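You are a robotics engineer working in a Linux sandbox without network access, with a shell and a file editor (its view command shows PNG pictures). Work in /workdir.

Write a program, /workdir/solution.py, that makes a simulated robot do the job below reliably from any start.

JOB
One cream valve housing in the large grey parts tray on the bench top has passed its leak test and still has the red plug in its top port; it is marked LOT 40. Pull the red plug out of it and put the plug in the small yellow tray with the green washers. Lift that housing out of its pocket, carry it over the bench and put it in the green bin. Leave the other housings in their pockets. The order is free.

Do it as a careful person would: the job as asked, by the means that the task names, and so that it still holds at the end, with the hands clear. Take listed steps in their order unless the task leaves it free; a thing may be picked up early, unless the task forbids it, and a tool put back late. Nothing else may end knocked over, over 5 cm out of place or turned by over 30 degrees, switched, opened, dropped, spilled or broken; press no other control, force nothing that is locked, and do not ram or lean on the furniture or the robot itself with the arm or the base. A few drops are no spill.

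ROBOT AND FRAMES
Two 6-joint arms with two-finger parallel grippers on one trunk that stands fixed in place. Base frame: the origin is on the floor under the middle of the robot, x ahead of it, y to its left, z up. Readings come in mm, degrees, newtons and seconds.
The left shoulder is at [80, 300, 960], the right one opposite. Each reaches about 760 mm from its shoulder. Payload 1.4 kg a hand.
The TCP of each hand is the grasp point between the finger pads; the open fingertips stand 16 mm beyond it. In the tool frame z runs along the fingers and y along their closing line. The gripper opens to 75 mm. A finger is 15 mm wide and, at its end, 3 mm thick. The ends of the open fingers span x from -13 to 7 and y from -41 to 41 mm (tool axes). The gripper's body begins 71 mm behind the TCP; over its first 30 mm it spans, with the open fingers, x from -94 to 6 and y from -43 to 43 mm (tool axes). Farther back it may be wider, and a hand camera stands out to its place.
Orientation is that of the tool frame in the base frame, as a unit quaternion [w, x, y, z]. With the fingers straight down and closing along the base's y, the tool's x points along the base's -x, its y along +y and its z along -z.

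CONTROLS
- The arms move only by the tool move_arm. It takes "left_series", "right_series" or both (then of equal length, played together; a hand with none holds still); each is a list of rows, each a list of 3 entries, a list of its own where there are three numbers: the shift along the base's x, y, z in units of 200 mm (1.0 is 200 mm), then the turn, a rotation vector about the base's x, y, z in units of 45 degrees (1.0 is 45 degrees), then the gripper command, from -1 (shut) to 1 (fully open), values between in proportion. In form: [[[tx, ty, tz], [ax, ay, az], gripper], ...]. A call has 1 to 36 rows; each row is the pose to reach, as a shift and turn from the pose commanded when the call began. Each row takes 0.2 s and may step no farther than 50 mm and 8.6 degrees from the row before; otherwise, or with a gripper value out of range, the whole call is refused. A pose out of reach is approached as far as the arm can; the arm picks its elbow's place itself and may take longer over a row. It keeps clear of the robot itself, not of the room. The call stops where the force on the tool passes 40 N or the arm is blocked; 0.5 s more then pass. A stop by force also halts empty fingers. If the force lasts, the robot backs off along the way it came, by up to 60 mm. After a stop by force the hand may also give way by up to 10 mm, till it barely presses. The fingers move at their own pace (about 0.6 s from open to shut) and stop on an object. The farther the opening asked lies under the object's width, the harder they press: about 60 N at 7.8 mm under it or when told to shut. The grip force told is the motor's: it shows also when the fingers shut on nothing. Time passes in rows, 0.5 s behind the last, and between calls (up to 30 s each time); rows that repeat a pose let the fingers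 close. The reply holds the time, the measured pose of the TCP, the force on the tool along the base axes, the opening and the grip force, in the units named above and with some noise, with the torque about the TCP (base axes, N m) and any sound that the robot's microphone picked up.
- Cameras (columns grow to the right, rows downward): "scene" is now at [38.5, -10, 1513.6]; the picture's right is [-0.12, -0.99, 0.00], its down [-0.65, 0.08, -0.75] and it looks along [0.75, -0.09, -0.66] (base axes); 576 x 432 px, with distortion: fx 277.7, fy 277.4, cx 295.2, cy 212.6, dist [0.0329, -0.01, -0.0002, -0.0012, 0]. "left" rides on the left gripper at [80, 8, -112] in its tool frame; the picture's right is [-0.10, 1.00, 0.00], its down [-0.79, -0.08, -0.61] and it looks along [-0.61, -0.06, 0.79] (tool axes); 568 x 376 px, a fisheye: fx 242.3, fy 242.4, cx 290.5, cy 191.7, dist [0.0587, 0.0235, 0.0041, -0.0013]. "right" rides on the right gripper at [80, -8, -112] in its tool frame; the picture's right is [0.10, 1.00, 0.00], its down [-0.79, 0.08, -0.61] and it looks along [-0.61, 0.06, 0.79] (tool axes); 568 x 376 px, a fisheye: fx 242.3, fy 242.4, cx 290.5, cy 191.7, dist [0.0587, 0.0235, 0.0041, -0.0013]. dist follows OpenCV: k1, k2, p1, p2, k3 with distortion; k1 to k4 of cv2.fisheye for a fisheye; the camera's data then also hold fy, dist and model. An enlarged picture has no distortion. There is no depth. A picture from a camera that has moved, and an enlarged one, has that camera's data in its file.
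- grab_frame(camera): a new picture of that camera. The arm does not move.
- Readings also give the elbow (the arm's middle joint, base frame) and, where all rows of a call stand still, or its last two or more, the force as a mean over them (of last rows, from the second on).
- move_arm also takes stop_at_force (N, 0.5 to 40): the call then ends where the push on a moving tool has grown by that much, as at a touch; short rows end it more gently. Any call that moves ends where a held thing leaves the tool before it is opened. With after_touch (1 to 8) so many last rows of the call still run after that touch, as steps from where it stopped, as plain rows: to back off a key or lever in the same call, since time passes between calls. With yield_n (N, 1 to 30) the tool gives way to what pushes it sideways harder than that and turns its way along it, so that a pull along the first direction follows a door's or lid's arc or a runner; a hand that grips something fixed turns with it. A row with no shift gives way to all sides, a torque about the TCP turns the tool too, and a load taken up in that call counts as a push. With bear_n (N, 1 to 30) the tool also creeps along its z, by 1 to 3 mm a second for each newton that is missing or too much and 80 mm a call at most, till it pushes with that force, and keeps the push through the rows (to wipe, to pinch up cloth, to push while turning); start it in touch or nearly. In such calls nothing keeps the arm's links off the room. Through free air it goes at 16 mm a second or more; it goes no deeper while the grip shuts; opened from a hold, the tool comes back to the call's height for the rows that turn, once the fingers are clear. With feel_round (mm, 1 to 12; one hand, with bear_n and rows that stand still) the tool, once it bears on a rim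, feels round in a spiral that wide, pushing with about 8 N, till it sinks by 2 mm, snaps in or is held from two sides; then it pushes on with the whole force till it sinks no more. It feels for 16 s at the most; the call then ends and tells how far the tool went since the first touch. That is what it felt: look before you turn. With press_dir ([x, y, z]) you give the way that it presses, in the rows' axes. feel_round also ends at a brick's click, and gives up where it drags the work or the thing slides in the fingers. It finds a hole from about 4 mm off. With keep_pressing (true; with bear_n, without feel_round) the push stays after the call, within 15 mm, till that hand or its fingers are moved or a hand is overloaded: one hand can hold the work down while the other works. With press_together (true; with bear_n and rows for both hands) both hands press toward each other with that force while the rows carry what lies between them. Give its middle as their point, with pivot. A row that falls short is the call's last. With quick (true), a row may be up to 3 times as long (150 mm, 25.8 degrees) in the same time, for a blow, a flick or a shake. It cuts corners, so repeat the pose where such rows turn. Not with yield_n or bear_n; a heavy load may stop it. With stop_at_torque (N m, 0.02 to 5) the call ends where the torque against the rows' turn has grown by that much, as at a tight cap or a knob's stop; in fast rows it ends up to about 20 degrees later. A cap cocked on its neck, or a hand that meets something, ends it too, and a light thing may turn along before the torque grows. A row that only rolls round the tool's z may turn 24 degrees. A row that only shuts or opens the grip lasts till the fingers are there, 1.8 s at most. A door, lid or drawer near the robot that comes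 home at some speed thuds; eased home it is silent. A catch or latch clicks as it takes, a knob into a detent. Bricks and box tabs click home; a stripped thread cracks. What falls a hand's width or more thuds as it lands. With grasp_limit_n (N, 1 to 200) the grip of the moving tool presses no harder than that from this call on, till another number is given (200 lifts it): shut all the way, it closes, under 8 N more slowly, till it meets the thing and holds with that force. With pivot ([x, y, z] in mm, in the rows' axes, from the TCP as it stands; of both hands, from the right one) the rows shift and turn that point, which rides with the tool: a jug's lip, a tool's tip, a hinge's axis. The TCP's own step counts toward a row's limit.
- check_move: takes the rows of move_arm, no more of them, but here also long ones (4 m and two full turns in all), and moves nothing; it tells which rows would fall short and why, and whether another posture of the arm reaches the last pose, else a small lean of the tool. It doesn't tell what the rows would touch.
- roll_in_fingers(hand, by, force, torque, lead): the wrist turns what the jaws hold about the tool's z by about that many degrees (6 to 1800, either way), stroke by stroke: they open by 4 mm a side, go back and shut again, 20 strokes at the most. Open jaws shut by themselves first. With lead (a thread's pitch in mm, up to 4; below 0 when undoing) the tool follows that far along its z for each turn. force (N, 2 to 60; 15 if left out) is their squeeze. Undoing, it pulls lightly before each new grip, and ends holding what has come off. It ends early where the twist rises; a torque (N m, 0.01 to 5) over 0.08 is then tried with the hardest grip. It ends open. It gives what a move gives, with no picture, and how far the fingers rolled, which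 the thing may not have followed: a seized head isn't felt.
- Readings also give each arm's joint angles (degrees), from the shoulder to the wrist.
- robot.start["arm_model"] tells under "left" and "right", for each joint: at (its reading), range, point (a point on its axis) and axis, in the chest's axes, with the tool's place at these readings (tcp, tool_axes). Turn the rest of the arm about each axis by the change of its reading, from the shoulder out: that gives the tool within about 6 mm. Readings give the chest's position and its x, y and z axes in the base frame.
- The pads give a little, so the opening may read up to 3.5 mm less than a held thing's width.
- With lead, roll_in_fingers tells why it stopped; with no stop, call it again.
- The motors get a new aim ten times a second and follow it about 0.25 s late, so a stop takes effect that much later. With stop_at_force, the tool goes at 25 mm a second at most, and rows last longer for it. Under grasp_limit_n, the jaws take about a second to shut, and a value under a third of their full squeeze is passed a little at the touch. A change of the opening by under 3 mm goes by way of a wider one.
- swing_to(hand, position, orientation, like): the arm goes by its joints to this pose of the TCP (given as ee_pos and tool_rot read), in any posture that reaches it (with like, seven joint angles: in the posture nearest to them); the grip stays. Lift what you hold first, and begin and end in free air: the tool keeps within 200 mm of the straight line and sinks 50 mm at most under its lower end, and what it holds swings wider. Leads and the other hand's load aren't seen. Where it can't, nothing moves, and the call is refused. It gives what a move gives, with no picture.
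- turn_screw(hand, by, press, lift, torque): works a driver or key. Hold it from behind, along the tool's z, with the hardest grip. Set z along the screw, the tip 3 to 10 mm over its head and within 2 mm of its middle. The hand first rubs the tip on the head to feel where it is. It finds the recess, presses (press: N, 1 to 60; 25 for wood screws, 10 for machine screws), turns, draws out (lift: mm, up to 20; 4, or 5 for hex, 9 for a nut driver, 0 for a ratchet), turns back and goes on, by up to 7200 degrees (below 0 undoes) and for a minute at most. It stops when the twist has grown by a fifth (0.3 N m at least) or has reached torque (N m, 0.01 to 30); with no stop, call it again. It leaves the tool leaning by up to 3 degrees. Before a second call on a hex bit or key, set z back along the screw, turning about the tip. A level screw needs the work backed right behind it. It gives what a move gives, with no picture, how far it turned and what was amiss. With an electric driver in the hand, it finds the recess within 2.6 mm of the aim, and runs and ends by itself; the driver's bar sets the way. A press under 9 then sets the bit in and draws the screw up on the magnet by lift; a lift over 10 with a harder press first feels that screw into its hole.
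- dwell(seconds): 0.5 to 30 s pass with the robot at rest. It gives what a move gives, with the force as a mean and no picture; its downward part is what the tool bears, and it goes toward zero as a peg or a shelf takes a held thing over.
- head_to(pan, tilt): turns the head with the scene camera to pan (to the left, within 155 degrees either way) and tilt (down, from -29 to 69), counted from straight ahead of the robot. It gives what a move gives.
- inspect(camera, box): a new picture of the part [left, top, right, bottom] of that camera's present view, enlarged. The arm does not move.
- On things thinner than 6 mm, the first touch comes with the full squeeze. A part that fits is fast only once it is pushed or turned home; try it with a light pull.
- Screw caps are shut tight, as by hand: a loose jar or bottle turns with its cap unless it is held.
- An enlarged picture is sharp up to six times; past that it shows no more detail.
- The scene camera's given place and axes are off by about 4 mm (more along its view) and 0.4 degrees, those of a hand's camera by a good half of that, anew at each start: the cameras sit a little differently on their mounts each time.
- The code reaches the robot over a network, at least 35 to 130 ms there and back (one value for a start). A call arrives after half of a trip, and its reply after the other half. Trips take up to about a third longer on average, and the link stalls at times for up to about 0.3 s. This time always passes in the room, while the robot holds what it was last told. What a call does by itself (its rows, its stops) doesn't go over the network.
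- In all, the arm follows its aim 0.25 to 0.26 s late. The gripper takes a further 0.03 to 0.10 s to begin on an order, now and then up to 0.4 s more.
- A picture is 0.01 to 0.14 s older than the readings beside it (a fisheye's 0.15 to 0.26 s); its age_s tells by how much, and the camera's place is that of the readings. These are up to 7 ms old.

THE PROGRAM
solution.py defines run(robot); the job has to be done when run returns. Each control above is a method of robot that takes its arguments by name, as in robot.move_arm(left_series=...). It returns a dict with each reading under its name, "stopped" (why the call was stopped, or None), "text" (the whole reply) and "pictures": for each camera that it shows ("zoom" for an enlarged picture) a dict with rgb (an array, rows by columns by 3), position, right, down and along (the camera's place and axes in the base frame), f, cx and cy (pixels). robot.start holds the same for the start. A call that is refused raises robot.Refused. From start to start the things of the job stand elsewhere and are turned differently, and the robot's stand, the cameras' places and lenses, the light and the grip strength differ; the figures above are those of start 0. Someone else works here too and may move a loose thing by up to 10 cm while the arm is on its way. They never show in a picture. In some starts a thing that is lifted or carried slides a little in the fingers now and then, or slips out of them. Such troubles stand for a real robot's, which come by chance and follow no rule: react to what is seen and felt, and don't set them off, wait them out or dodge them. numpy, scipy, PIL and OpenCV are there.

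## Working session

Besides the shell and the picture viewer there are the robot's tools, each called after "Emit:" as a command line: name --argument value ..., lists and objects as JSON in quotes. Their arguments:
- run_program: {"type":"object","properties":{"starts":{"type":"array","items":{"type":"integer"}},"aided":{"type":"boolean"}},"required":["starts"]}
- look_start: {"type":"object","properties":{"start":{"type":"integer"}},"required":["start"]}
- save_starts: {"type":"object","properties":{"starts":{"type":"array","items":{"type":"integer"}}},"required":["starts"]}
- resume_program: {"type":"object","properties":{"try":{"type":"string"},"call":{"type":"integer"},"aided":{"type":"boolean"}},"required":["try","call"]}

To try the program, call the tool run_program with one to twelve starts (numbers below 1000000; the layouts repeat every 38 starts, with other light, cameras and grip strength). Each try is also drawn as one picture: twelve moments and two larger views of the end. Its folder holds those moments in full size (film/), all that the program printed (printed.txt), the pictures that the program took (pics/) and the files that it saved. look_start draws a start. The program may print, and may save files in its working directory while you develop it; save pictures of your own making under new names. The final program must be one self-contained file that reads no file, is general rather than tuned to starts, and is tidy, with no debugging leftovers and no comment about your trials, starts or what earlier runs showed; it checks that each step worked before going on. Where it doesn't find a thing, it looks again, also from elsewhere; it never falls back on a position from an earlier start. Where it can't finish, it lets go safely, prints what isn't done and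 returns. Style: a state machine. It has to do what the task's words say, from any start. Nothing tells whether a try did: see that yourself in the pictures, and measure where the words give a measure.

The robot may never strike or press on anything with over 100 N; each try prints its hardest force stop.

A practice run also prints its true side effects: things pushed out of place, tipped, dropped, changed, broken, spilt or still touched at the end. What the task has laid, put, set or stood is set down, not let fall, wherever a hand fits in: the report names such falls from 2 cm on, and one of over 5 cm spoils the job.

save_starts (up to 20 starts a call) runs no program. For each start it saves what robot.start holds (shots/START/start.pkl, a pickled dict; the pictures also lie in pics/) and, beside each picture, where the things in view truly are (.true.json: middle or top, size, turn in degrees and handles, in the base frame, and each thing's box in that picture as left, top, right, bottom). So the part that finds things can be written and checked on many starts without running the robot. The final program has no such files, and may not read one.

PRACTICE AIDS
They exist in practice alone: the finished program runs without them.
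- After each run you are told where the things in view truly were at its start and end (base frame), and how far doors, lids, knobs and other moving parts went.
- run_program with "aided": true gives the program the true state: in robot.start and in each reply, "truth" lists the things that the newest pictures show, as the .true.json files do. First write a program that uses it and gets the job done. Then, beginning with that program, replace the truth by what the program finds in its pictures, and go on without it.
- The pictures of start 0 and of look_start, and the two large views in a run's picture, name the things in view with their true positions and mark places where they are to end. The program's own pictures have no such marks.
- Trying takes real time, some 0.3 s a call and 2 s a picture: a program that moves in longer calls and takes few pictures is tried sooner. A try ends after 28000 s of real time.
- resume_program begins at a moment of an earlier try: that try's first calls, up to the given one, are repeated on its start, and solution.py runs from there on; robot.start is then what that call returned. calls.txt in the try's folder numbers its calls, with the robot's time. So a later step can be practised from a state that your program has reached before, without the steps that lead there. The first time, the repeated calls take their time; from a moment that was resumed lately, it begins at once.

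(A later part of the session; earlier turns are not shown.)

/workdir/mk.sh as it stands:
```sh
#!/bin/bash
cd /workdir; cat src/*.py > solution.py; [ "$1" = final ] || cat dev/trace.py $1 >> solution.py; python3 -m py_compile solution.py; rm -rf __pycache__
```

```bash
cd /workdir && ./mk.sh final && wc solution.py && sed -n 1,520p solution.py
```

```text
 1530  8786 75660 solution.py
"""Unplug the passed valve housing, put its plug in the yellow tray and the housing in the green bin.

The left hand lifts the housing by its tube. The right hand pulls the plug, sets it down in the
tray, takes the housing over and sets it down in the bin. Things are located by fitting their
outlines to the pictures. The arms are soft and their readings are off by centimetres, so every
approach is steered by the hand's own camera. Lengths are in mm, angles in degrees, and poses
are 4x4 matrices, often a stack of them.
"""
import itertools
from collections import Counter, namedtuple
from contextlib import suppress
from functools import lru_cache

import cv2
import numpy as np
from scipy import ndimage
from scipy.spatial import ConvexHull
from scipy.spatial.transform import Rotation

X, Y, Z = np.eye(3)


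# ------------------------------------------------------------------ poses

def shift(by):
    by = np.asarray(by, float)
    pose = np.tile(np.eye(4), by.shape[:-1] + (1, 1))
    pose[..., :3, 3] = by
    return pose


def spin(vector):
    """The turn given by a rotation vector."""
    vector = np.asarray(vector, float)
    pose = shift(0 * vector)
    turns = Rotation.from_rotvec(vector.reshape(-1, 3), degrees=True).as_matrix()
    pose[..., :3, :3] = turns.reshape(vector.shape + (3,))
    return pose


def turn(axis, angle):
    return spin(np.multiply.outer(angle, axis))


def aim(heading, lean):
    """A tool whose fingers lean from straight down toward a heading."""
    return turn(Z, heading) @ turn(Y, 180 - np.asarray(lean))


def back(distance):
    """A tool this far back along its fingers."""
    return shift(np.multiply.outer(distance, -Z))


def place(pose):
    return pose[..., :3, 3]


def attitude(pose):
    return shift(-place(pose)) @ pose


def apply(pose, points):
    points = np.asarray(points, float)
    offset = place(pose) if points.ndim == 1 else place(pose)[..., None, :]
    return points @ np.swapaxes(pose[..., :3, :3], -1, -2) + offset


def inverse(pose):
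    return np.linalg.inv(pose)


def step_between(start, end):
    """Shift and rotation vector, along the base axes, that lead from one pose to another."""
    turns = end[..., :3, :3] @ np.swapaxes(start[..., :3, :3], -1, -2)
    vector = Rotation.from_matrix(turns.reshape(-1, 3, 3)).as_rotvec(degrees=True)
    return np.concatenate([place(end) - place(start), vector.reshape(turns.shape[:-1])], -1)


def stepped(pose, step):
    step = np.asarray(step, float)
    return shift(place(pose) + step[..., :3]) @ spin(step[..., 3:]) @ attitude(pose)


def blend(start, end, share):
    return stepped(start, np.multiply.outer(share, step_between(start, end)))


def norm(vectors):
    return np.linalg.norm(vectors, axis=-1)


def unit(vectors):
    return vectors / np.maximum(norm(vectors), 1e-9)[..., None]


def dot(a, b):
    return (a * b).sum(-1)


def ramp(value, zero, one):
    return np.clip((value - zero) / (one - zero), 0, 1)


def tilt_of(pose):
    return np.degrees(np.arccos(np.clip(pose[..., 2, 2], -1, 1)))


# ------------------------------------------------------------------ shapes

class Solid:
    """A union of convex pieces, each given by its corner points."""

    def __init__(self, pieces):
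        self.pieces = pieces
        self.corners = np.vstack(pieces)
        self.planes, self.faces, edges = [], [], []
        for piece in pieces:
            hull = ConvexHull(piece)
            normals = hull.equations[:, :3]
            self.planes.append(np.unique(hull.equations.round(5), axis=0))
            self.faces += list(piece[hull.simplices])
            for face, (triangle, neighbours) in enumerate(zip(hull.simplices, hull.neighbors)):
                for corner, other in enumerate(neighbours):
                    if other > face and normals[face] @ normals[other] < 1 - 1e-8:
                        ends = piece[np.delete(triangle, corner)]
                        edges.append([*ends, normals[face], normals[other]])
        self.edges = np.array(edges)

    @lru_cache(maxsize=None)
    def skin(self, spacing=16):
        """Points spread over the surface."""
        spread = [self.corners]
        for face in self.faces:
            count = int(norm(face - np.roll(face, 1, 0)).max() / spacing * 1.5) + 1
            shares = [(i, j, count - i - j) for i in range(count + 1) for j in range(count + 1 - i)]
            spread.append(np.array(shares) @ face / count)
        points = np.vstack(spread)
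        points = points[self.gap(points) > -1]
        return points[np.unique((points / spacing).round(), axis=0, return_index=True)[1]]

    def gap(self, points):
        """How far each point is outside, at least."""
        return np.min([(p[:, :3] @ points.T + p[:, 3:]).max(0) for p in self.planes], axis=0)

    def bottom(self, poses):
        return apply(poses, self.corners)[..., 2].min(-1)

    def depth(self, eye, rays):
        """Where each ray from the eye first meets the solid, in lengths of that ray."""
        first = np.full(len(rays), np.inf)
        for planes in self.planes:
            slope = rays @ planes[:, :3].T
            slope[np.abs(slope) < 1e-12] = 1e-12
            cross = -(planes[:, :3] @ eye + planes[:, 3]) / slope
            enter = np.where(slope < 0, cross, 0).max(1)
            leave = np.where(slope > 0, cross, np.inf).min(1)
            first = np.where(enter < leave, np.minimum(first, enter), first)
        return first

    def outline(self, eye, spacing):
        """Points on the outline as seen from the eye, with their outward normals."""
        a, b, one, other = self.edges.transpose(1, 0, 2)
        rim = (dot(eye - a, one) > 0) != (dot(eye - a, other) > 0)
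        a, b, outward = a[rim], b[rim], (one + other)[rim]
        normals = np.cross(b - a, a - eye)
        counts = np.maximum(np.round(norm(normals) / norm((a + b) / 2 - eye) / spacing), 1).astype(int)
        normals = unit(normals) * np.sign(dot(normals, outward))[:, None]
        edge = np.repeat(np.arange(len(counts)), counts)
        along = (np.arange(len(edge)) - (np.cumsum(counts) - counts)[edge] + .5) / counts[edge]
        points, normals = a[edge] + (b - a)[edge] * along[:, None], normals[edge]
        free = np.isinf(self.depth(eye, points + .3 * normals - eye))
        return points[free], normals[free]


def box(xs, ys, zs):
    return np.array(list(itertools.product(xs, ys, zs)), float)


def span(half):
    return -half, half


def chamfered(xs, ys, zs, cut):
    return np.vstack([box((xs[0] + cut, xs[1] - cut), ys, zs), box(xs, (ys[0] + cut, ys[1] - cut), zs)])


def lathe(axis, centre, rings, sides=16):
    """A round piece about a coordinate axis, from (place along it, radius) pairs."""
    angles = np.arange(sides) * 2 * np.pi / sides
    circle = np.c_[np.cos(angles), np.sin(angles)]
    return np.vstack([np.insert(circle * radius + centre, axis, at, axis=1) for at, radius in rings])


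def tapered(piece, half_top, height, inset):
    """A piece of a container whose walls stand farther in at the bottom."""
    scale = 1 - (1 - piece[:, 2:] / height) * inset / np.array(half_top)
    return np.c_[piece[:, :2] * scale, piece[:, 2]]


# The housing's frame lies in its middle, with the tube toward -x and the plug toward +z.
HOUSING_TOP = [
    chamfered((-70, 47.4), span(26.2), (-37.5, -18), 4.2),
    chamfered((-22.2, 47.4), span(22.7), (-19, 15.2), 2.4),
    box((46.4, 74), span(17.8), (-38, 15.2)),
    box((45.9, 73.9), span(13.7), (14.2, 39.5)),
    np.vstack([box((10.4, 46.9), span(16.4), (14.2, 28.1)), box((13.4, 46.9), span(13.4), [31.1])]),
    lathe(2, (-5.1, 0), [(14.2, 13.9), (28.6, 13.9)]),
    lathe(0, (0, 17.9), [(-74, 18), (-37.2, 18), (-18.2, 12)]),
    lathe(1, (45.4, 42.5), [(7, 8.7), (10, 8.7)], 10),
    box((-57.7, -21.2), span(23.4), (9.5, 12.5))]
HOUSING_FOOT = [
    box((46.4, 74), span(17.8), (-41.4, -37)),
    np.vstack([box((-16.6, 46.3), span(25.9), [-36.5]), box((4.6, 46.3), span(25.9), [-51.5])])]
POCKETED = Solid(HOUSING_TOP)
HOUSING = Solid(HOUSING_TOP + HOUSING_FOOT)
POCKET_HEIGHT, PARTS_TRAY_HEIGHT = 60, 22

# The plug's frame lies in its middle, with the tab toward +z and flat across x.
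PLUG_SEAT = shift([-5.1, 0, 33])
PLUG_HEAD = [lathe(2, (0, 0), [(-4.4, 14.4), (-2.5, 14.4)], 24), box(span(1.5), span(9.8), (-3, 12.5))]
PLUG = Solid(PLUG_HEAD + [lathe(2, (0, 0), [(-12.5, 9), (-4, 10)])])
SEATED_PLUG = Solid([apply(PLUG_SEAT, piece) for piece in PLUG_HEAD])

# The containers' frames lie on the bench under their middles; the bin's low front is toward -y.
BIN_HALF, BIN_HEIGHT, BIN_FLOOR = (75.5, 117.5), 125, 4
BIN_SIDES = [box((side * 72.5, side * 75.5), span(115), (0, BIN_HEIGHT)) for side in (1, -1)]
BIN_BACK = box(span(73), (114.5, 117.5), (0, BIN_HEIGHT))
BIN_LEDGE = box(span(70), (104, 115), (108, 116))
BIN, BIN_WALLS, BIN_BLOCK = (Solid([tapered(piece, BIN_HALF, BIN_HEIGHT, 3.5) for piece in pieces]) for pieces in (
    [*BIN_SIDES, BIN_BACK, box(span(73), span(115), (0, BIN_FLOOR)), box(span(73), (-117.5, -114.5), (0, 70)),
     *(box((side * 66.5, side * 73.5), (-117.5, -114), (0, BIN_HEIGHT)) for side in (1, -1))],
    [*BIN_SIDES, *(piece * [1, end, 1] for piece in (BIN_BACK, BIN_LEDGE) for end in (1, -1))],
    [box(*map(span, BIN_HALF), (0, BIN_HEIGHT))]))
TRAY_HALF, TRAY_HEIGHT, WASHER_TOP = (57, 45.4), 24, 10
TRAY_BLOCK = Solid([tapered(chamfered(span(57), span(45.4), (0, TRAY_HEIGHT), 4), TRAY_HALF, TRAY_HEIGHT, 4)])
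TRAY = Solid([*(box((side * 53, side * 57), span(45.4), (0, TRAY_HEIGHT)) for side in (1, -1)),
              *(box(span(57), (side * 41.4, side * 45.4), (0, TRAY_HEIGHT)) for side in (1, -1))])

BENCH_HEIGHT = 900
BENCH = Solid([box(span(2000), span(2000), (-500, 0))])


@lru_cache(maxsize=None)
def finger_pieces(opening):
    blade = [(7, 16, 3), (-13, 16, 3), (-87, -51, 22), (7, -51, 22)]
    return [piece * [1, side, 1] for side in (1, -1) for piece in (
        np.array([(x, opening / 2 + k * thick, z) for x, z, thick in blade for k in (0, 1)]),
        box((-100, 7), (opening / 2, opening / 2 + 29), (-70, -51)))]


@lru_cache(maxsize=None)
def hand_solid(side, opening):
    """The gripper with its wrist and camera, in the tool frame."""
    lens = 8 if side == 'left' else -8
    return Solid(finger_pieces(opening) + [
        box((-98, 6), span(45), (-101, -59)),
        lathe(2, (-43, 0), [(-101, 33), (-200, 33)], 8),
        box((-135, -43), span(36), (-215, -135)),
        box((-85, -5), span(42), (-280, -200)),
        np.vstack([box((-20, -10), span(7), (-142, -128)), box((85, 95), (lens - 7, lens + 7), (-129, -115))]),
        box((76, 106), (lens - 13, lens + 13), (-138, -106))])


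# ------------------------------------------------------------------ vision

SHOULDER, REACH = (80, 300), 760


class Camera:
    """A camera's lens and pose."""

    def __init__(self, picture):
        self.pose = shift(picture['position'])
        axes = np.transpose([picture['right'], picture['down'], picture['along']])
        self.pose[:3, :3] = Rotation.from_matrix(axes).as_matrix()
        self.focal = np.array([picture['f'], picture.get('fy', picture['f'])], float)
        self.centre = np.array([picture['cx'], picture['cy']], float)
        self.fisheye = picture.get('model') == 'fisheye'
        self.dist = np.array(picture.get('dist', [0] * 5), float)
        self.size = np.array(picture['rgb'].shape[1::-1])

    def project(self, points):
        x, y, z = np.moveaxis(apply(inverse(self.pose), points), -1, 0)
        if self.fisheye:
            radius = np.maximum(np.hypot(x, y), 1e-9)
            angle = np.minimum(np.arctan2(radius, z), 1.7)
            gain = angle * np.polyval([*self.dist[::-1], 1], angle ** 2) / radius
            u, v = x * gain, y * gain
        else:
            k1, k2, p1, p2, k3 = self.dist
            x, y = np.array([x, y]) / np.maximum(z, 5)
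            square = np.minimum(x * x + y * y, 2.5)
            gain = np.polyval([k3, k2, k1, 1], square)
            u = x * gain + 2 * p1 * x * y + p2 * (square + 2 * x * x)
            v = y * gain + 2 * p2 * x * y + p1 * (square + 2 * y * y)
        return np.stack([u, v], -1) * self.focal + self.centre

    def rays(self, pixels):
        matrix = np.array([[self.focal[0], 0, self.centre[0]], [0, self.focal[1], self.centre[1]], [0, 0, 1]])
        undistort = cv2.fisheye.undistortPoints if self.fisheye else cv2.undistortPoints
        flat = undistort(np.array(pixels, float).reshape(-1, 1, 2), matrix, self.dist).reshape(-1, 2)
        return unit(np.c_[flat, np.ones(len(flat))]) @ self.pose[:3, :3].T

    def at_height(self, pixels, height):
        """The points at this height that the pixels show."""
        rays = self.rays(pixels)
        return place(self.pose) + rays * ((height - self.pose[2, 3]) / np.minimum(rays[:, 2], -1e-3))[:, None]

    def silhouette(self, pose, solid, scale=1.):
        mask = np.zeros(np.round(self.size[::-1] * scale).astype(int), np.uint8)
        for piece in solid.pieces:
            pixels = np.clip((self.project(apply(pose, piece)) + .5) * scale, -1e4, 1e4)
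            cv2.fillConvexPoly(mask, cv2.convexHull(pixels.astype(np.int32)), 1)
        return mask


def white_of(rgb):
    """The colour that grey things have in this picture."""
    pixels = rgb[::3, ::3].reshape(-1, 3).astype(float)
    pixels = pixels[(pixels.min(1) > 50) & (pixels.max(1) < 245)]
    tints, white = pixels / pixels.mean(1)[:, None], np.ones(3)
    for tolerance in (.15, .08, .05):
        near = np.abs(tints - white).max(1) < tolerance
        if near.any():
            white = np.median(tints[near], axis=0)
    return white


def filled(field):
    """A colour map with its holes, such as labels, creases and highlights, painted over."""
    return np.maximum(field, ndimage.binary_erosion(ndimage.binary_fill_holes(field > .5), iterations=2))


class View(Camera):
    """A picture as maps from 0 to 1 of the colours of the job, of what is hidden and of look-alikes."""

    def __init__(self, name, picture, white):
        super().__init__(picture)
        self.name = name
        image = cv2.GaussianBlur(picture['rgb'].astype(np.float32), (0, 0), .7)
        r, g, b = np.moveaxis(np.minimum(image / white, 255 / white.max()), -1, 0).astype(np.float32)
        top = np.maximum.reduce([r, g, b]) + 8
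        warm, redder = (np.minimum(r, g) - b) / top, (r - g) / top
        self.maps = {
            'red': ramp(redder, .2, .5) * ramp(warm, .25, .15),
            'green': filled(ramp((g - np.maximum(r, b)) / top, .03, .15)),
            'yellow': ramp(warm, .3, .5) * ramp(redder, -.02, .05) * ramp(redder, .35, .28),
            'yellowish': ramp(warm, .06, .26) * ramp(redder, .35, .28),
            'cream': filled(ramp(warm, .02, .1) * ramp(warm, .5, .4) * ramp(abs(redder), .16, .1) * ramp(top, 45, 65)),
            'dark': ramp(top, 95, 75) * ramp(1 - (np.minimum.reduce([r, g, b]) + 8) / top, .3, .2),
            'glare': ramp(image.min(-1), 225, 245) * (name != 'scene'),
            'hidden': np.zeros_like(r), 'alike': np.zeros_like(r)}

    def mark(self, name, solids):
        for pose, solid in solids:
            self.maps[name] = np.maximum(self.maps[name], self.silhouette(pose, solid))

    def covered(self, part):
        """Where something else may stand in front of this part, or outshine it."""
        return np.maximum.reduce([self.maps[name] for name in ('hidden', 'dark', *part.covers)])

    def unknown(self, part):
        """Where the colour does not tell whether this part is there."""
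        return np.maximum(self.covered(part), self.maps['alike'] * self.maps['cream'])

    def mask(self, colour):
        return ((self.maps[colour] > .5) & (self.maps['hidden'] < .5)).astype(np.uint8)

    def area(self, pixel_count, point):
        """The area that so many pixels cover at the distance of a point."""
        return pixel_count * (norm(point - place(self.pose)) / self.focal[0]) ** 2

    def blobs(self, colour, height, least, most=np.inf):
        """Patches of a colour within reach of a shoulder, largest first, as points at a height."""
        count, labels, stats, middles = cv2.connectedComponentsWithStats(self.mask(colour))
        if count < 2:
            return []
        middles = self.at_height(middles[1:], height)
        areas = self.area(stats[1:, cv2.CC_STAT_AREA], middles)
        near = norm(abs(middles[:, :2]) - SHOULDER) < REACH
        useful = (areas > least) & (areas < most) & near & (middles[:, 0] > 200)
        return [self.at_height(np.argwhere(labels == i + 1)[:, ::-1], height)
                for i in np.argsort(-areas) if useful[i]]

    def shows_inside(self, pose, block, colour, least):
        """Whether a patch of a colour lies in the mouth of a container and does not jut out of it."""
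        rim = block.corners[block.corners[:, 2] == block.corners[:, 2].max()]
        mouth = self.silhouette(pose, Solid([np.vstack([rim, rim - Z]) * [.94, .94, 1]]))
        whole = self.silhouette(pose, Solid([block.corners + 12 * unit(block.corners)]))
        count, labels = cv2.connectedComponents(self.mask(colour))
        sizes, inside, within = (np.bincount(labels[part > 0], minlength=count)[1:] for part in (labels, mouth, whole))
        return bool(((self.area(inside, place(pose)) > least) & (within > .9 * sizes)).any())


Part = namedtuple('Part', 'solid colour edge_colour spacing covers weight')
# Depths are the shifts along the line of sight from which a fit is tried as well.
Thing = namedtuple('Thing', 'name solid parts least_quality least_visible depths', defaults=[.4, span(8)])
# Quality is the share of the outline in plain view that lies on an edge, support that of the whole outline.
Sighting = namedtuple('Sighting', 'pose quality support')


def housing_thing(solid, plugged):
    body = Part(solid, 'cream', 'cream', 2, ['red', 'glare'], 1)
    plug = Part(SEATED_PLUG, 'red', 'red', .7, ['glare'], 3)
    return Thing('housing', solid, [body] + [plug] * plugged, .5, depths=span(8) + span(22))


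POCKETED_HOUSING = housing_thing(POCKETED, True)
PLUGGED_HOUSING = housing_thing(HOUSING, True)
ANY_HOUSING = housing_thing(HOUSING, False)
RED_PLUG = Thing('plug', PLUG, [Part(PLUG, 'red', 'red', .6, ['glare'], 1)], .55)
YELLOW_TRAY = Thing('tray', TRAY, [Part(TRAY_BLOCK, 'yellow', 'yellowish', 2, ['red', 'green'], 1)], .7)
GREEN_BIN = Thing('bin', BIN, [Part(BIN, 'green', 'green', 4, ['red', 'cream'], 1)], .75)


def match(view, thing, guesses, slack, standing):
    """Slide each guess across the picture to where its silhouette covers the colour best."""
    middle = thing.solid.corners.mean(0)
    distance = norm(apply(guesses[0], middle) - place(view.pose))
    per_mm = view.focal[0] / distance
    scale = min(1., 90 / (per_mm * norm(np.ptp(thing.solid.corners, axis=0))))
    margin = int(slack * per_mm * scale) + 1
    size = tuple(int(n) for n in np.round(view.size * scale))
    evidence = [np.pad(cv2.resize((2 * view.maps[part.colour] - 1) * (1 - view.unknown(part)), size,
                                  interpolation=cv2.INTER_AREA), margin) for part in thing.parts]
    results = []
    for guess in guesses:
        masks = [view.silhouette(guess, part.solid, scale) for part in thing.parts]
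        rims = [cv2.dilate(mask, np.ones((9, 9))) for mask in masks]
        x, y, width, height = cv2.boundingRect(np.maximum.reduce(rims))
        if not width:
            continue
        score = sum(part.weight * cv2.matchTemplate(
            field[y:y + height + 2 * margin, x:x + width + 2 * margin],
            (2 * mask.astype(np.float32) - rim)[y:y + height, x:x + width], cv2.TM_CCORR)
            for part, field, mask, rim in zip(thing.parts, evidence, masks, rims))
        _, best, _, at = cv2.minMaxLoc(score)
        old = apply(guess, middle)
        pixel = view.project(old) + (np.array(at) - margin) / scale
        new = view.at_height(pixel, old[2]) if standing else \
            place(view.pose) + view.rays(pixel) * norm(old - place(view.pose))
        results.append((best, shift(new[0] - old) @ guess))
    return [pose for _, pose in sorted(results, key=lambda result: -result[0])]


def profiles(field, pixels, normals, length, border):
    """Samples of a map along each normal, as windows of seven pixels."""
    steps = np.arange(-length - 3, length + 4)
    u, v = np.moveaxis(pixels[:, None] + normals[:, None] * steps[:, None], -1, 0).astype(np.float32)
    samples = cv2.remap(field, u, v, cv2.INTER_LINEAR, borderValue=border)
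    return np.lib.stride_tricks.sliding_window_view(samples, 7, axis=1)


def measure(view, thing, part, pose, reach):
    """Outline points and normals in the thing's frame; for each, how far out the colour ends,
    how clear that edge is, and whether an edge ought to show there."""
    eye = apply(inverse(pose), place(view.pose))
    points, normals = part.solid.outline(eye, part.spacing)
    if part is not thing.parts[0]:
        free = thing.solid.depth(eye, points + .7 * normals - eye) > 1
        points, normals = points[free], normals[free]
    if not len(points):
        return points, normals, np.zeros(0), np.zeros(0), np.zeros(0, bool)
    pixels = view.project(apply(pose, points))
    outward = (view.project(apply(pose, points + .2 * normals)) - pixels) / .2
    length = int(np.clip(reach * np.median(norm(outward)), 3, 150))
    colour = profiles(view.maps[part.edge_colour], pixels, unit(outward), length, 0)
    hidden, covered, unknown = (profiles(field, pixels, unit(outward), length, 1)
                                for field in (view.maps['hidden'], view.covered(part), view.unknown(part)))

    steps, rows = np.arange(-length, length + 1), np.arange(len(points))
    drops = colour[..., :3].mean(-1) - colour[..., 4:].mean(-1)
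    best = np.argmax(drops * (1 - .5 * (steps / length) ** 2), axis=1)
    window = colour[rows, best]
    high, low = window[:, :3].max(1)[:, None], window[:, 4:].min(1)[:, None]
    offsets = steps[best] - 3.5 + ramp(window, low, np.maximum(high, low + .1)).sum(1)
    offsets /= np.maximum(norm(outward), 1e-3)
    doubtful = (hidden[rows, best].max(1) > .5) | ((covered[rows, best].max(1) > .5) & (offsets < -1.5))
    clearness = ramp(drops[rows, best], .25, .6) * ~doubtful
    return points, normals, offsets, clearness, unknown[:, length].max(1) < .5


def fit(view, thing, expected, spread):
    """Refine a pose by its outline. Spread is the doubt about the expected pose, along the thing's axes."""
    pose, stiffness = expected, 1 / np.asarray(spread, float) ** 2
    for reach in (10, 7, 5, 4, 3, 2, 2):
        found = [measure(view, thing, part, pose, reach) for part in thing.parts]
        points, normals, offsets, clearness, visible = (np.concatenate(column) for column in zip(*found))
        slopes = np.c_[normals, np.radians(np.cross(points, normals))]
        drift, step, noise = step_between(inverse(pose) @ expected, np.eye(4)), np.zeros(6), max(reach / 4, .5)
        for _ in range(4):
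            trust = clearness / (1 + ((offsets - slopes @ step) / noise) ** 2) / (3 * noise) ** 2
            step = np.linalg.solve(slopes.T @ (slopes * trust[:, None]) + np.diag(stiffness),
                                   slopes.T @ (trust * offsets) - stiffness * drift)
        pose = pose @ stepped(np.eye(4), step)
    agreeing = (clearness > .3) & (abs(offsets - slopes @ step) < 2)
    in_view = max((visible | agreeing).sum(), thing.least_visible * len(visible), 1)
    return Sighting(pose, agreeing.sum() / in_view, agreeing.sum() / max(len(visible), 1))


def locate(view, thing, guesses, slack, spread, standing=False, tries=3, loyalty=0):
    """The pose of a thing near any of the guesses, or None. Loyalty is the quality that
    a sighting has to gain for each degree that it is turned from the first guess."""
    def merit(sighting):
        turned = norm(step_between(guesses[0], sighting.pose)[3:])
        return sighting.quality + sighting.support / 3 - loyalty * turned

    guesses = np.reshape(guesses, (-1, 4, 4))
    starts = [*match(view, thing, guesses, slack, standing)[:tries], guesses[0]]
    sightings = [fit(view, thing, start, spread) for start in starts]
    restarts = match(view, thing, [max(sightings, key=merit).pose], slack / 2, standing)
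    sightings += [fit(view, thing, start, spread) for start in restarts]
    sightings = [sighting for sighting in sightings if sighting.quality > thing.least_quality]
    return max(sightings, key=merit).pose if sightings else None


# ------------------------------------------------------------------ planning

RANDOM = np.random.default_rng(0)
```

```bash
cd /workdir && sed -n 520,1020p solution.py
```

```text
RANDOM = np.random.default_rng(0)
ARM_WIDTH = 165


class Linkage:
    """An arm with a base yaw, three parallel pitch joints and two wrist axes that meet."""

    def __init__(self, model, chest):
        used = norm(np.array(model['axis'], float)) > .5
        self.home = np.array(model['at'], float)[used]
        self.limits = np.array(model['range'], float)[used]
        self.axes = unit(np.array(model['axis'], float)[used])
        self.points = np.array(model['point'], float)[used] + chest
        self.tool = shift(np.add(model['tcp'], chest))
        self.tool[:3, :3] = Rotation.from_matrix(np.transpose(model['tool_axes'])).as_matrix()

        square = np.r_[self.home[:4], self.limits[4].mean(), self.home[5]]
        links = np.array(self.links(square))
        self.axes = np.einsum('nij,nj->ni', links[:, :3, :3], self.axes)
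        self.points = np.array([apply(link, point) for link, point in zip(links, self.points)])
        self.home, self.tool = square, links[-1] @ self.tool
        self.wrist = self.points[5] + self.axes[5] * ((self.points[4] - self.points[5]) @ self.axes[5])

    def links(self, joints):
        moves = (shift(point) @ turn(axis, joints[..., i] - self.home[i]) @ shift(-point)
                 for i, (axis, point) in enumerate(zip(self.axes, self.points)))
        return list(itertools.accumulate(moves, np.matmul))

    def pose(self, joints):
        return self.links(joints)[-1] @ self.tool

    def bones(self, poses):
        """Points from the elbow to the wrist, for these tool poses."""
        links = self.links(self.joints(poses)[0])
        forearm = apply(links[2], np.linspace(self.points[2], self.points[3], 6))
        return np.concatenate([forearm, apply(links[4], self.wrist[None])], -2)

    def joints(self, poses):
        """Joint angles for tool poses, and how much room they leave to the limits (about mm)."""
        def level(v):
            return (v - self.points[0]) @ (X + 1j * Y)

        def upright(v):
            return v @ (Z + 1j * np.cross(self.axes[1], Z))

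        move = poses @ inverse(self.tool)
        yaw = np.angle(level(apply(move, self.wrist)) / level(self.wrist), deg=True)
        move = shift(self.points[0]) @ turn(Z, -yaw) @ shift(-self.points[0]) @ move
        basis = np.array([self.axes[3], self.axes[4], np.cross(self.axes[3], self.axes[4])])
        turns = Rotation.from_matrix((basis @ move[..., :3, :3] @ basis.T).reshape(-1, 3, 3))
        pitch, swing, roll = turns.as_euler('XYZ', degrees=True).T.reshape((3,) + yaw.shape)

        upper, fore = upright(np.diff(self.points[1:4], axis=0))
        reach = upright(apply(move, self.wrist) - self.points[1])
        reach = reach - upright(self.wrist - self.points[3]) * np.exp(1j * np.radians(pitch))
        bend = np.arccos(np.clip((abs(reach) ** 2 - abs(upper) ** 2 - abs(fore) ** 2)
                                 / (2 * abs(upper * fore)), -1, 1)) - np.angle(fore / upper)
        shoulder, elbow = np.angle(reach / (upper + fore * np.exp(1j * bend)), deg=True), np.degrees(bend)
        joints = self.home + np.stack([yaw * self.axes[0, 2], shoulder, elbow, pitch - shoulder - elbow,
                                       swing, roll * (basis[2] @ self.axes[5])], -1)
        middle, half = self.limits.mean(1), np.ptp(self.limits, axis=1) / 2
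        joints = (joints - middle + 180) % 360 - 180 + middle
        room = 2.5 * (half - abs(joints - middle)).min(-1)
        return joints, np.minimum(room, abs(upper) + abs(fore) - abs(reach))


def across(hand, poses):
    """The level axis about which a hand at these poses leans farther away from its shoulder."""
    return np.cross(unit((place(poses) - hand.linkage.points[0]) * (X + Y)), Z)


def elbow_room(hand, poses, other, other_poses):
    """How far the two arms are from getting in each other's way, on the scale of the other gaps."""
    one, two = hand.linkage.bones(poses), other.linkage.bones(other_poses)
    return 2.5 * (norm(one[..., None, :] - two[..., None, :, :]).min((-1, -2)) - ARM_WIDTH)


def clearance(poses, points, obstacles, cap=60):
    """For each pose, the least gap between the points that ride on it and the (pose, solid) obstacles."""
    cloud = apply(poses.reshape(-1, 4, 4), points).reshape(-1, 3).T.astype(np.float32, order='C')
    gaps = np.full(cloud.shape[1], float(cap))
    for pose, solid in obstacles:
        corners = apply(pose, solid.corners)
        near = np.flatnonzero(cloud[2] < corners[:, 2].max() + cap)
        low, high = corners.min(0)[:, None] - cap, corners.max(0)[:, None] + cap
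        near = near[((cloud[:, near] > low) & (cloud[:, near] < high)).all(0)]
        gaps[near] = np.minimum(gaps[near], solid.gap(apply(inverse(pose), cloud[:, near].T)))
    return gaps.reshape(poses.shape[:-2] + (-1,)).min(-1)


def search(rough, fine, bounds, rounds=7, count=140):
    """The parameters within bounds that score best; the cheap score picks those worth the dear one."""
    low, high = np.array(bounds, float).T
    trials = RANDOM.uniform(low, high, (60 * count, len(low)))
    best, scores = trials[:0], np.zeros(0)
    for stage in range(rounds):
        trials = trials[np.argsort(-rough(trials), kind='stable')[:count * (1 if stage else 3)]]
        best, scores = np.vstack([best, trials]), np.r_[scores, fine(trials)]
        order = np.argsort(-scores)[:count // 8]
        best, scores = best[order], scores[order]
        scatter = (high - low) * .1 * .7 ** stage * RANDOM.normal(size=(2 * count, len(low)))
        trials = np.clip(RANDOM.choice(best, 2 * count) + scatter, low, high)
    return best[0], scores[0]


Grasp = namedtuple('Grasp', 'pose opening widths')
TUBE = Grasp(shift([-54, 0, 17]) @ aim(0, 68), 75, (32, 48))
STEEP_TUBE = Grasp(shift([-56, 0, 20]) @ aim(0, 30), 70, (32, 48))
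TOWER = Grasp(shift([63, 0, 39]) @ aim(180, 30), 64, (22, 33.5))
TABS = [Grasp(PLUG_SEAT @ turn(Z, side) @ shift([0, 2, -.5]) @ aim(90, lean) @ shift([-7, 0, -16]), 20, (1.5, 6))
        for lean in (50, 25) for side in (0, 180)]
TAKEOVERS = {'left': [TUBE, TOWER], 'right': [TOWER, STEEP_TUBE]}

# Where a thing that lies anyhow can be held: across the site's y, up to slide away along its x.
Site = namedtuple('Site', 'pose opening widths slide round')
SITES = {
    'housing': [Site(shift([-57, 0, 18]), 64, (32, 48), 7, True),
                Site(shift([60, 0, 3]) @ turn(Y, 90), 64, (22, 50), 28, False),
                *(Site(shift([-50, side, -28]) @ turn(X, 90), 38, (12, 32), 12, False) for side in span(17))],
    'plug': [Site(shift([0, 0, -3.5]) @ turn(Y, 90), 50, (15, 33), 0, True),
             Site(turn(X, 90), 50, (15, 33), 0, False),
             Site(shift([0, 0, 10]) @ turn(Z, 90), 20, (1.5, 6), 3, False)]}

Plan = namedtuple('Plan', 'quality hand grasp stations')


def rate_approach(hand, opening, paths, obstacles):
    """How well a hand reaches and clears paths that run from afar to a grasp and then up."""
    solid = hand.solid(opening)
    tips, body = solid.skin(5), solid.skin(26)
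    tips, body = tips[tips[:, 2] > -25], body[body[:, 2] < -25]
    entry = np.array([paths[1], blend(paths[1], paths[2], .6), paths[2]])
    return np.min([hand.room(paths).min(0) / 3, clearance(entry, tips, obstacles, 9).min(0),
                   clearance(paths[:3], body, obstacles, 20).min(0) / 2], axis=0)


def plan_site(hand, site, pose, obstacles, needs):
    """The best way for a hand onto one site of a thing. It leaves the other hand room for each need,
    which is a choice of (pose, solid) places. These and the stations are in the thing's frame."""
    def grasps(x, askew):
        slide, roll, yaw, pitch, flip, shallow = x[:, :6].T
        return site.pose @ shift(np.outer(slide, X)) @ turn(X, roll * (site.round or askew)) \
            @ turn(Z, yaw * askew) @ turn(Y, pitch) @ turn(Z, 180 * flip.round()) @ back(shallow)

    def paths(x):
        grasp = pose @ grasps(x, True)
        far = stepped(grasp @ back(45), np.c_[np.zeros((len(x), 3)), across(hand, grasp) * x[:, 6:]]) @ back(60)
        return np.array([far, grasp @ back(45), grasp, shift(Z * 45) @ grasp])

    def cost(x):
        return (abs(x[:, 1]) * (not site.round) + abs(x[:, 2])) / 10 + x[:, 5] / 5 + x[:, 6] / 30

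    def rough(x):
        path = paths(x)
        return np.minimum(hand.room(path).min(0) / 3, 9) - cost(x) / 2 - 20 * ramp(tilt_of(path[2]), 115, 85)

    def fine(x):
        held, skin = grasps(x, False), hand.solid(site.widths[1]).skin(16)
        rooms = [np.max([clearance(held, skin, [choice], 20) for choice in need], axis=0) for need in needs]
        ratings = [np.maximum(room / 2 + 4, 1) for room in rooms]
        return np.min([rate_approach(hand, site.opening, paths(x), obstacles), *ratings], axis=0) - cost(x)

    bounds = [span(site.slide), span(180 if site.round else 30), span(30), span(180), (0, 1), (0, 12), (0, 35)]
    best, quality = search(rough, fine, bounds, count=100)
    grasp = Grasp(grasps(best[None], False)[0], site.opening, site.widths)
    return Plan(quality, hand, grasp, inverse(pose) @ paths(best[None])[:3, 0])


def plan_holding(holder, region, obstacles, cost, strains=(np.eye(4),), helper=None, stations=()):
    """A pose in a region for a held thing, within reach also when strained and clear all round,
    where a helping hand reaches its stations as well. Returns the pose and its quality."""
    grip = inverse(holder.held)
    skin = apply(grip, holder.skin(26))

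    def poses(x):
        return shift(x[:, :3]) @ attitude(aim(x[:, 3], x[:, 4]) @ turn(Z, x[:, 5]) @ holder.held)

    def rough(x, gaps=()):
        pose = poses(x)
        rooms = [holder.room(pose @ strain @ grip) for strain in strains] + [helper.room(pose @ s) for s in stations]
        return np.minimum(np.min([*rooms, *gaps], axis=0), 50) - cost(pose)

    def fine(x):
        pose = poses(x)
        return rough(x, [clearance(pose, skin, obstacles), clearance(pose @ strains[-1], skin, obstacles) + 20,
                         *(clearance(pose @ s, helper.solid(40).skin(26), obstacles) for s in stations[:2]),
                         *(elbow_room(holder, pose @ grip, helper, pose @ s) for s in stations[:2])])

    best, quality = search(rough, fine, [*region, span(110), (10, 120), span(120)], rounds=9, count=120)
    return poses(best[None])[0], quality


def plan_descent(hand, other, container, target, obstacles):
    """Hand poses, in the container's frame, from above it down to where the load touches its floor.
    Returns them and their quality."""
    grip, load = inverse(hand.held), hand.load.solid
    obstacles = [(target, container.walls), *obstacles, *other.obstacles()]
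    skin, bare = hand.skin(16), hand.solid().skin(26)

    def paths(x, shares):
        lie = turn(Z, x[:, 2]) @ turn(Y, x[:, 3]) @ turn(X, x[:, 4] + x[:, 8])
        low = target @ shift(np.c_[x[:, :2], container.floor - load.bottom(lie)]) @ lie @ grip
        rise = np.c_[x[:, 5:7], np.full(len(x), container.entry), across(hand, low) * x[:, 7:8]]
        return stepped(low, np.multiply.outer(shares, rise))

    def cost(x):
        top = paths(x, 1.)
        sight = apply(inverse(top @ hand.mount), apply(target, Z * container.height))
        aside = np.maximum(np.degrees(np.arctan2(abs(sight[:, :2]), sight[:, 2:])) - (40, 24), 0)
        return abs(x[:, 3:5]).sum(1) / 16 + norm(x[:, :2]) / 25 + norm(x[:, 5:8]) / 80 + aside.sum(1) / 4 \
            + 4 * (x[:, 8] != 0) + norm(step_between(hand.pose, top)[:, 3:]) / 60

    def rough(x):
        return np.minimum(hand.room(paths(x, [1, 0])).min(0), 30) - cost(x)

    def fine(x):
        poses = paths(x, [1, .75, .5, .25, 0])
        return np.min([clearance(poses, skin, obstacles, 30), clearance(poses, bare, [(target, BENCH)], 30),
                       elbow_room(hand, poses, other, other.pose), hand.room(poses)], axis=(0, 1)) - cost(x)

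    plans = []
    for side in (0, 90, -90, 180):
        if tilt_of(turn(X, side) @ grip) > 100 - container.tilt and not any(quality > 8 for _, quality in plans):
            plans += [search(rough, fine, [*map(span, container.leeway), headings, *[span(container.tilt)] * 2,
                                           span(100), span(100), (-10, 40), (side, side)], rounds=9, count=100)
                      for headings in container.headings]
    if not plans:
        return None, -np.inf
    best, quality = max(plans, key=lambda plan: plan[1])
    return inverse(target) @ paths(best[None], [1, .65, .3, 0])[:, 0], quality


# ------------------------------------------------------------------ the robot

OPEN = 75
LEAST_WIDTH = {'housing': 10, 'plug': 1.2}
TRUNK = (np.eye(4), Solid([box((-200, 130), span(200), (0, 1600))]))


class Setback(Exception):
    """A step did not work out. The remedy names the state to go on with."""

    def __init__(self, reason, remedy='recover'):
        super().__init__(reason)
        self.remedy = remedy


# A picture or a plan that leaves the arithmetic nothing to work on counts as a setback, too.
TROUBLES = (Setback, ValueError, cv2.error)


class Hand:
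    """What is known of one arm: its readings, and the thing in its fingers."""

    def __init__(self, side, readings):
        self.side, self.readings = side, readings
        self.linkage = Linkage(readings['arm_model'][side], readings['chest position'])
        self.mount = inverse(self.pose) @ Camera(readings['pictures'][side]).pose
        self.opening = OPEN
        self.load, self.held, self.ajar = None, None, OPEN  # the thing, its pose in the tool, the opening that frees it
        self.trail = []  # the poses that lead back out of a tight place, nearest last

    @property
    def pose(self):
        pose = shift(self.readings[self.side + '_ee_pos'])
        pose[:3, :3] = Rotation.from_quat(np.roll(self.readings[self.side + '_tool_rot'], -1)).as_matrix()
        return pose

    @property
    def width(self):
        return self.readings[self.side + '_grip_width']

    def room(self, poses):
        return self.linkage.joints(poses)[1]

    def solid(self, opening=None):
        return hand_solid(self.side, 2 * round((self.width if opening is None else opening) / 2))

    def skin(self, spacing):
        """Points on the hand and on its load, in the tool frame."""
        load = [apply(self.held, self.load.solid.skin(spacing))] if self.load else []
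        return np.vstack([self.solid(max(self.width, self.opening)).skin(spacing), *load])

    def limbs(self):
        """The upper arm and the forearm, roughly, as an obstacle."""
        links = self.linkage.links(self.linkage.joints(self.pose)[0])
        shoulder, elbow, wrist = (apply(links[i], self.linkage.points[i]) for i in (1, 2, 3))
        cube = box(span(40), span(40), span(40))
        return np.eye(4), Solid([np.vstack([cube + elbow, cube + end]) for end in (shoulder, wrist)])

    def obstacles(self):
        load = [(self.pose @ self.held, self.load.solid)] if self.load else []
        return [(self.pose, self.solid()), self.limbs(), *load]


class Rig:
    """The robot's moves and looks."""

    def __init__(self, robot):
        self.robot, self.readings = robot, dict(robot.start)
        self.left, self.right = self.hands = Hand('left', self.readings), Hand('right', self.readings)
        self.cameras = {name: Camera(picture) for name, picture in robot.start['pictures'].items()}
        self.whites, self.gaze, self.last_held = {}, None, {}

    def other(self, hand):
        return self.right if hand is self.left else self.left

    def call(self, control, **arguments):
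        """Call a control, take in its readings and notice a load that has gone."""
        try:
            reply = getattr(self.robot, control)(**arguments)
        except self.robot.Refused as refusal:
            raise Setback(f'{control} was refused: {refusal}')
        self.readings.update(reply)
        for hand in (hand for hand in self.hands if hand.load):
            self.last_held[hand.load.name] = place(hand.pose @ hand.held)
            if hand.width < LEAST_WIDTH[hand.load.name]:
                name, hand.load = hand.load.name, None
                hand.trail = hand.trail or [shift(Z * 30) @ hand.pose @ back(60)]
                raise Setback(f'the {name} slipped out of the {hand.side} hand')
        return reply

    def drive(self, steps):
        """Play steps, counted from the present pose, on one hand or on both."""
        def row(hand, step):
            return [(step[:3] / 200).tolist(), (step[3:] / 45).tolist(), 2 * hand.opening / OPEN - 1]

        rows = {hand.side + '_series': [row(hand, step) for step in series] for hand, series in steps.items()}
        reply = self.call('move_arm', **rows)
        if reply['stopped']:
            raise Setback(f'a move was stopped: {reply["stopped"]}')

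    def follow(self, hand, path, pace):
        """Move along finely spaced poses, by at most pace mm and 7 degrees a row."""
        steps = step_between(path[:-1], path[1:])
        way = np.r_[0, np.cumsum(np.maximum(norm(steps[:, :3]) / pace, norm(steps[:, 3:]) / 7))]
        count = int(way[-1]) + 1
        marks = np.interp(np.linspace(0, way[-1], count + 1)[1:], way, np.arange(len(way)))
        index = np.minimum(marks.astype(int), len(steps) - 1)
        rows = np.concatenate([path[:1], stepped(path[index], steps[index] * (marks - index)[:, None])])
        for first in range(0, count, 22):
            self.drive({hand: step_between(rows[first], rows[first + 1:first + 23])})

    def move(self, hand, goal, pace=20):
        if hand.room(goal) < -10:
            raise Setback(f'the {hand.side} hand cannot reach its goal', 'back_out')
        self.follow(hand, np.array([hand.pose, goal]), pace)

    def nudge(self, hand, by):
        self.follow(hand, np.array([hand.pose, shift(by) @ hand.pose]), 10)

    def settle(self, hand, goal, tolerance, pace=15, shortfall=0):
        """Move straight to a pose, and go on correcting, since friction holds the joints back.
        Corrections that bring no way strain the arm against something, so they are taken back.
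        That is a setback unless the hand is within the shortfall of its goal."""
        strain = np.zeros(3)
        for _ in range(9):
            error = step_between(hand.pose, goal)
            if norm(error[:3]) < tolerance and norm(error[3:]) < max(tolerance, 1.5):
                return
            if norm(strain) > 45:
                break
            self.move(hand, goal, pace)
            strain += place(goal) - place(hand.pose)
        missing = norm(place(goal) - place(hand.pose))
        if norm(strain) > 25:
            self.nudge(hand, -strain + 15 * unit(strain))
        if missing > tolerance + 6 + shortfall:
            raise Setback(f'the {hand.side} hand is held back', 'back_out')

    def lower(self, hand, depth):
        """Go down in small steps, by depth or till the hand stops following; then take the strain off."""
        heights = [place(hand.pose)[2]]
        while heights[0] - heights[-1] < depth - 2:
            self.nudge(hand, -Z * 5)
            heights.append(place(hand.pose)[2])
            if len(heights) > 4 and heights[-5] - heights[-1] < 5:
                return self.nudge(hand, Z * 15)

    def withdraw(self, hand):
        while hand.trail:
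            self.follow(hand, np.array([hand.pose, hand.trail.pop()]), 20)

    def travel(self, hand, goal, obstacles, front=None):
        """Move to a pose along a bow of the joints that clears the obstacles and keeps a load beyond x = front."""
        linkage, skin, other = hand.linkage, hand.skin(26), self.other(hand)
        obstacles = [*obstacles, *other.obstacles(), TRUNK]

        def gaps(poses):
            return np.minimum(clearance(poses, skin, obstacles, 45), elbow_room(hand, poses, other, other.pose))

        ends = np.array([hand.pose, goal])
        (start, end), (first_gap, last_gap) = linkage.joints(ends)[0], gaps(ends)
        shares = np.linspace(0, 1, 15)[1:-1, None]
        wanted = np.minimum(45, np.minimum(first_gap + 80 * shares, last_gap + 80 * (1 - shares)))

        def route(bows, share):
            middle = np.clip((start + end) / 2 + bows, linkage.limits[:, 0] + 4, linkage.limits[:, 1] - 4)
            share = share[..., None]
            return linkage.pose((1 - share) ** 2 * start + 2 * share * (1 - share) * middle + share ** 2 * end)

        def spare(bows):
            poses = route(bows, shares)
            worst = np.minimum(gaps(poses) - wanted, 0).min(0)
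            if hand.load:
                worst += np.minimum(place(poses)[..., 0] - min(front, *place(ends)[:, 0]), 0).min(0) / 4
            return worst - norm(bows) / 30

        bow = np.zeros(6)
        if spare(bow[None])[0] < -3:
            bow, score = search(lambda bows: -norm(bows), spare, [span(100)] * 6, rounds=5, count=48)
            if score < -35:
                raise Setback(f'there is no free way for the {hand.side} hand')
        self.follow(hand, route(bow, np.linspace(0, 1, 60)), 28 if hand.load else 42)
        if norm(place(hand.pose) - place(goal)) > 45:
            raise Setback(f'the {hand.side} hand did not get through')

    def grip(self, hand, opening):
        hand.opening = opening
        self.drive({hand: np.zeros((2, 6))})

    def release(self, hand, opening):
        hand.load = None
        self.grip(hand, opening)

    def turn_head(self, gaze):
        if gaze != self.gaze:
            self.call('head_to', pan=gaze[0], tilt=gaze[1])
            self.gaze = gaze

    def view(self, name, picture):
        if name not in self.whites:
            self.whites[name] = white_of(picture['rgb'])
        view = View(name, picture, self.whites[name])
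        for hand in self.hands:
            if name == 'scene':
                view.mark('hidden', hand.obstacles())
            elif name == hand.side:
                view.mark('hidden', [(hand.pose, Solid(finger_pieces(round(hand.width))))])
        return view

    def look(self, name):
        picture = self.call('grab_frame', camera=name)['pictures'][name]
        self.cameras[name] = Camera(picture)
        return self.view(name, picture)

    def zoom(self, name, points, margin):
        """A picture of these points with a margin round them: enlarged, unless they fill the view."""
        camera = self.cameras[name]
        if name != 'scene':
            self.call('dwell', seconds=.5)
            hand = self.left if name == 'left' else self.right
            camera.pose = hand.pose @ hand.mount
        pixels = camera.project(points)
        margin *= camera.focal[0] / norm(points.mean(0) - place(camera.pose))
        low = np.clip(pixels.min(0) - margin, 0, camera.size - 20).astype(int)
        high = np.clip(pixels.max(0) + margin, low + 20, camera.size).astype(int)
        if (high - low).max() > 340:
            return self.look(name)
        if name not in self.whites:
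            self.look(name)
        reply = self.call('inspect', camera=name, box=[*low.tolist(), *high.tolist()])
        return self.view(name, reply['pictures']['zoom'])


# ------------------------------------------------------------------ the job

# A container is seen at a height and with a least area, and what belongs in it by its colour and area.
# The load goes in from entry above the floor, within leeway of the middle, with these headings and this
# much tilt, and may feel the floor this far above or below where it is expected.
Container = namedtuple('Container', 'thing block walls height area content colour content_area '
                                    'floor entry leeway headings tilt feel')
TRAY_GOAL = Container(YELLOW_TRAY, TRAY_BLOCK, TRAY, 12, 1200, 'plug', 'red', 120,
                      WASHER_TOP - 2, 80, (14, 8), [span(180)], 80, 0)
BIN_GOAL = Container(GREEN_BIN, BIN_BLOCK, BIN_WALLS, 60, 8000, 'housing', 'cream', 500,
                     BIN_FLOOR, 175, (30, 35), [(-135, -45), (45, 135)], 30, 16)

PARKED = {'left': shift([290, 490, 1130]) @ aim(15, 50), 'right': shift([290, -490, 1130]) @ aim(-15, 50)}
LOOKOUTS = {'left': shift([370, 160, 1120]) @ aim(-15, 35), 'right': shift([370, -200, 1120]) @ aim(10, 35)}
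ASIDE, BETWEEN_HANDS = {'left': (1000, .2), 'right': (-1000, .03)}, (0, .15)
GAZES = [(0, 48), (25, 45), (-25, 45), (0, 62), (0, 34)]
HEADINGS = turn(Z, np.arange(0, 360, 15))
LIES = np.concatenate([HEADINGS @ turn(axis, angle) for axis, angles in (
    (X, range(0, 360, 45)), (Y, (45, 90, 135, -45, -90, -135))) for angle in angles])
TWISTS = np.array(list(itertools.product((0, -1, 1), repeat=3)))
TILTS = spin(np.vstack([np.zeros(3), 8 * np.eye(3), -8 * np.eye(3)]))
LEVEL = (20, 20, 8, .5, .5, 10)
READING_ERROR, FARTHEST_FALL = 50, 350
TRIES_PER_HOLD, TRIES_PER_STATE, TRIES_IN_ALL, MOST_STEPS = 3, 6, 16, 40


class Bench:
    """Where things lie, and the looks that find them."""

    def __init__(self, rig):
        self.rig = rig
        self.poses, self.neighbours, self.parts_tray, self.pocket = {}, [], [], None

    @property
    def front(self):
        """A thing that is carried beyond this x is well over the bench."""
```

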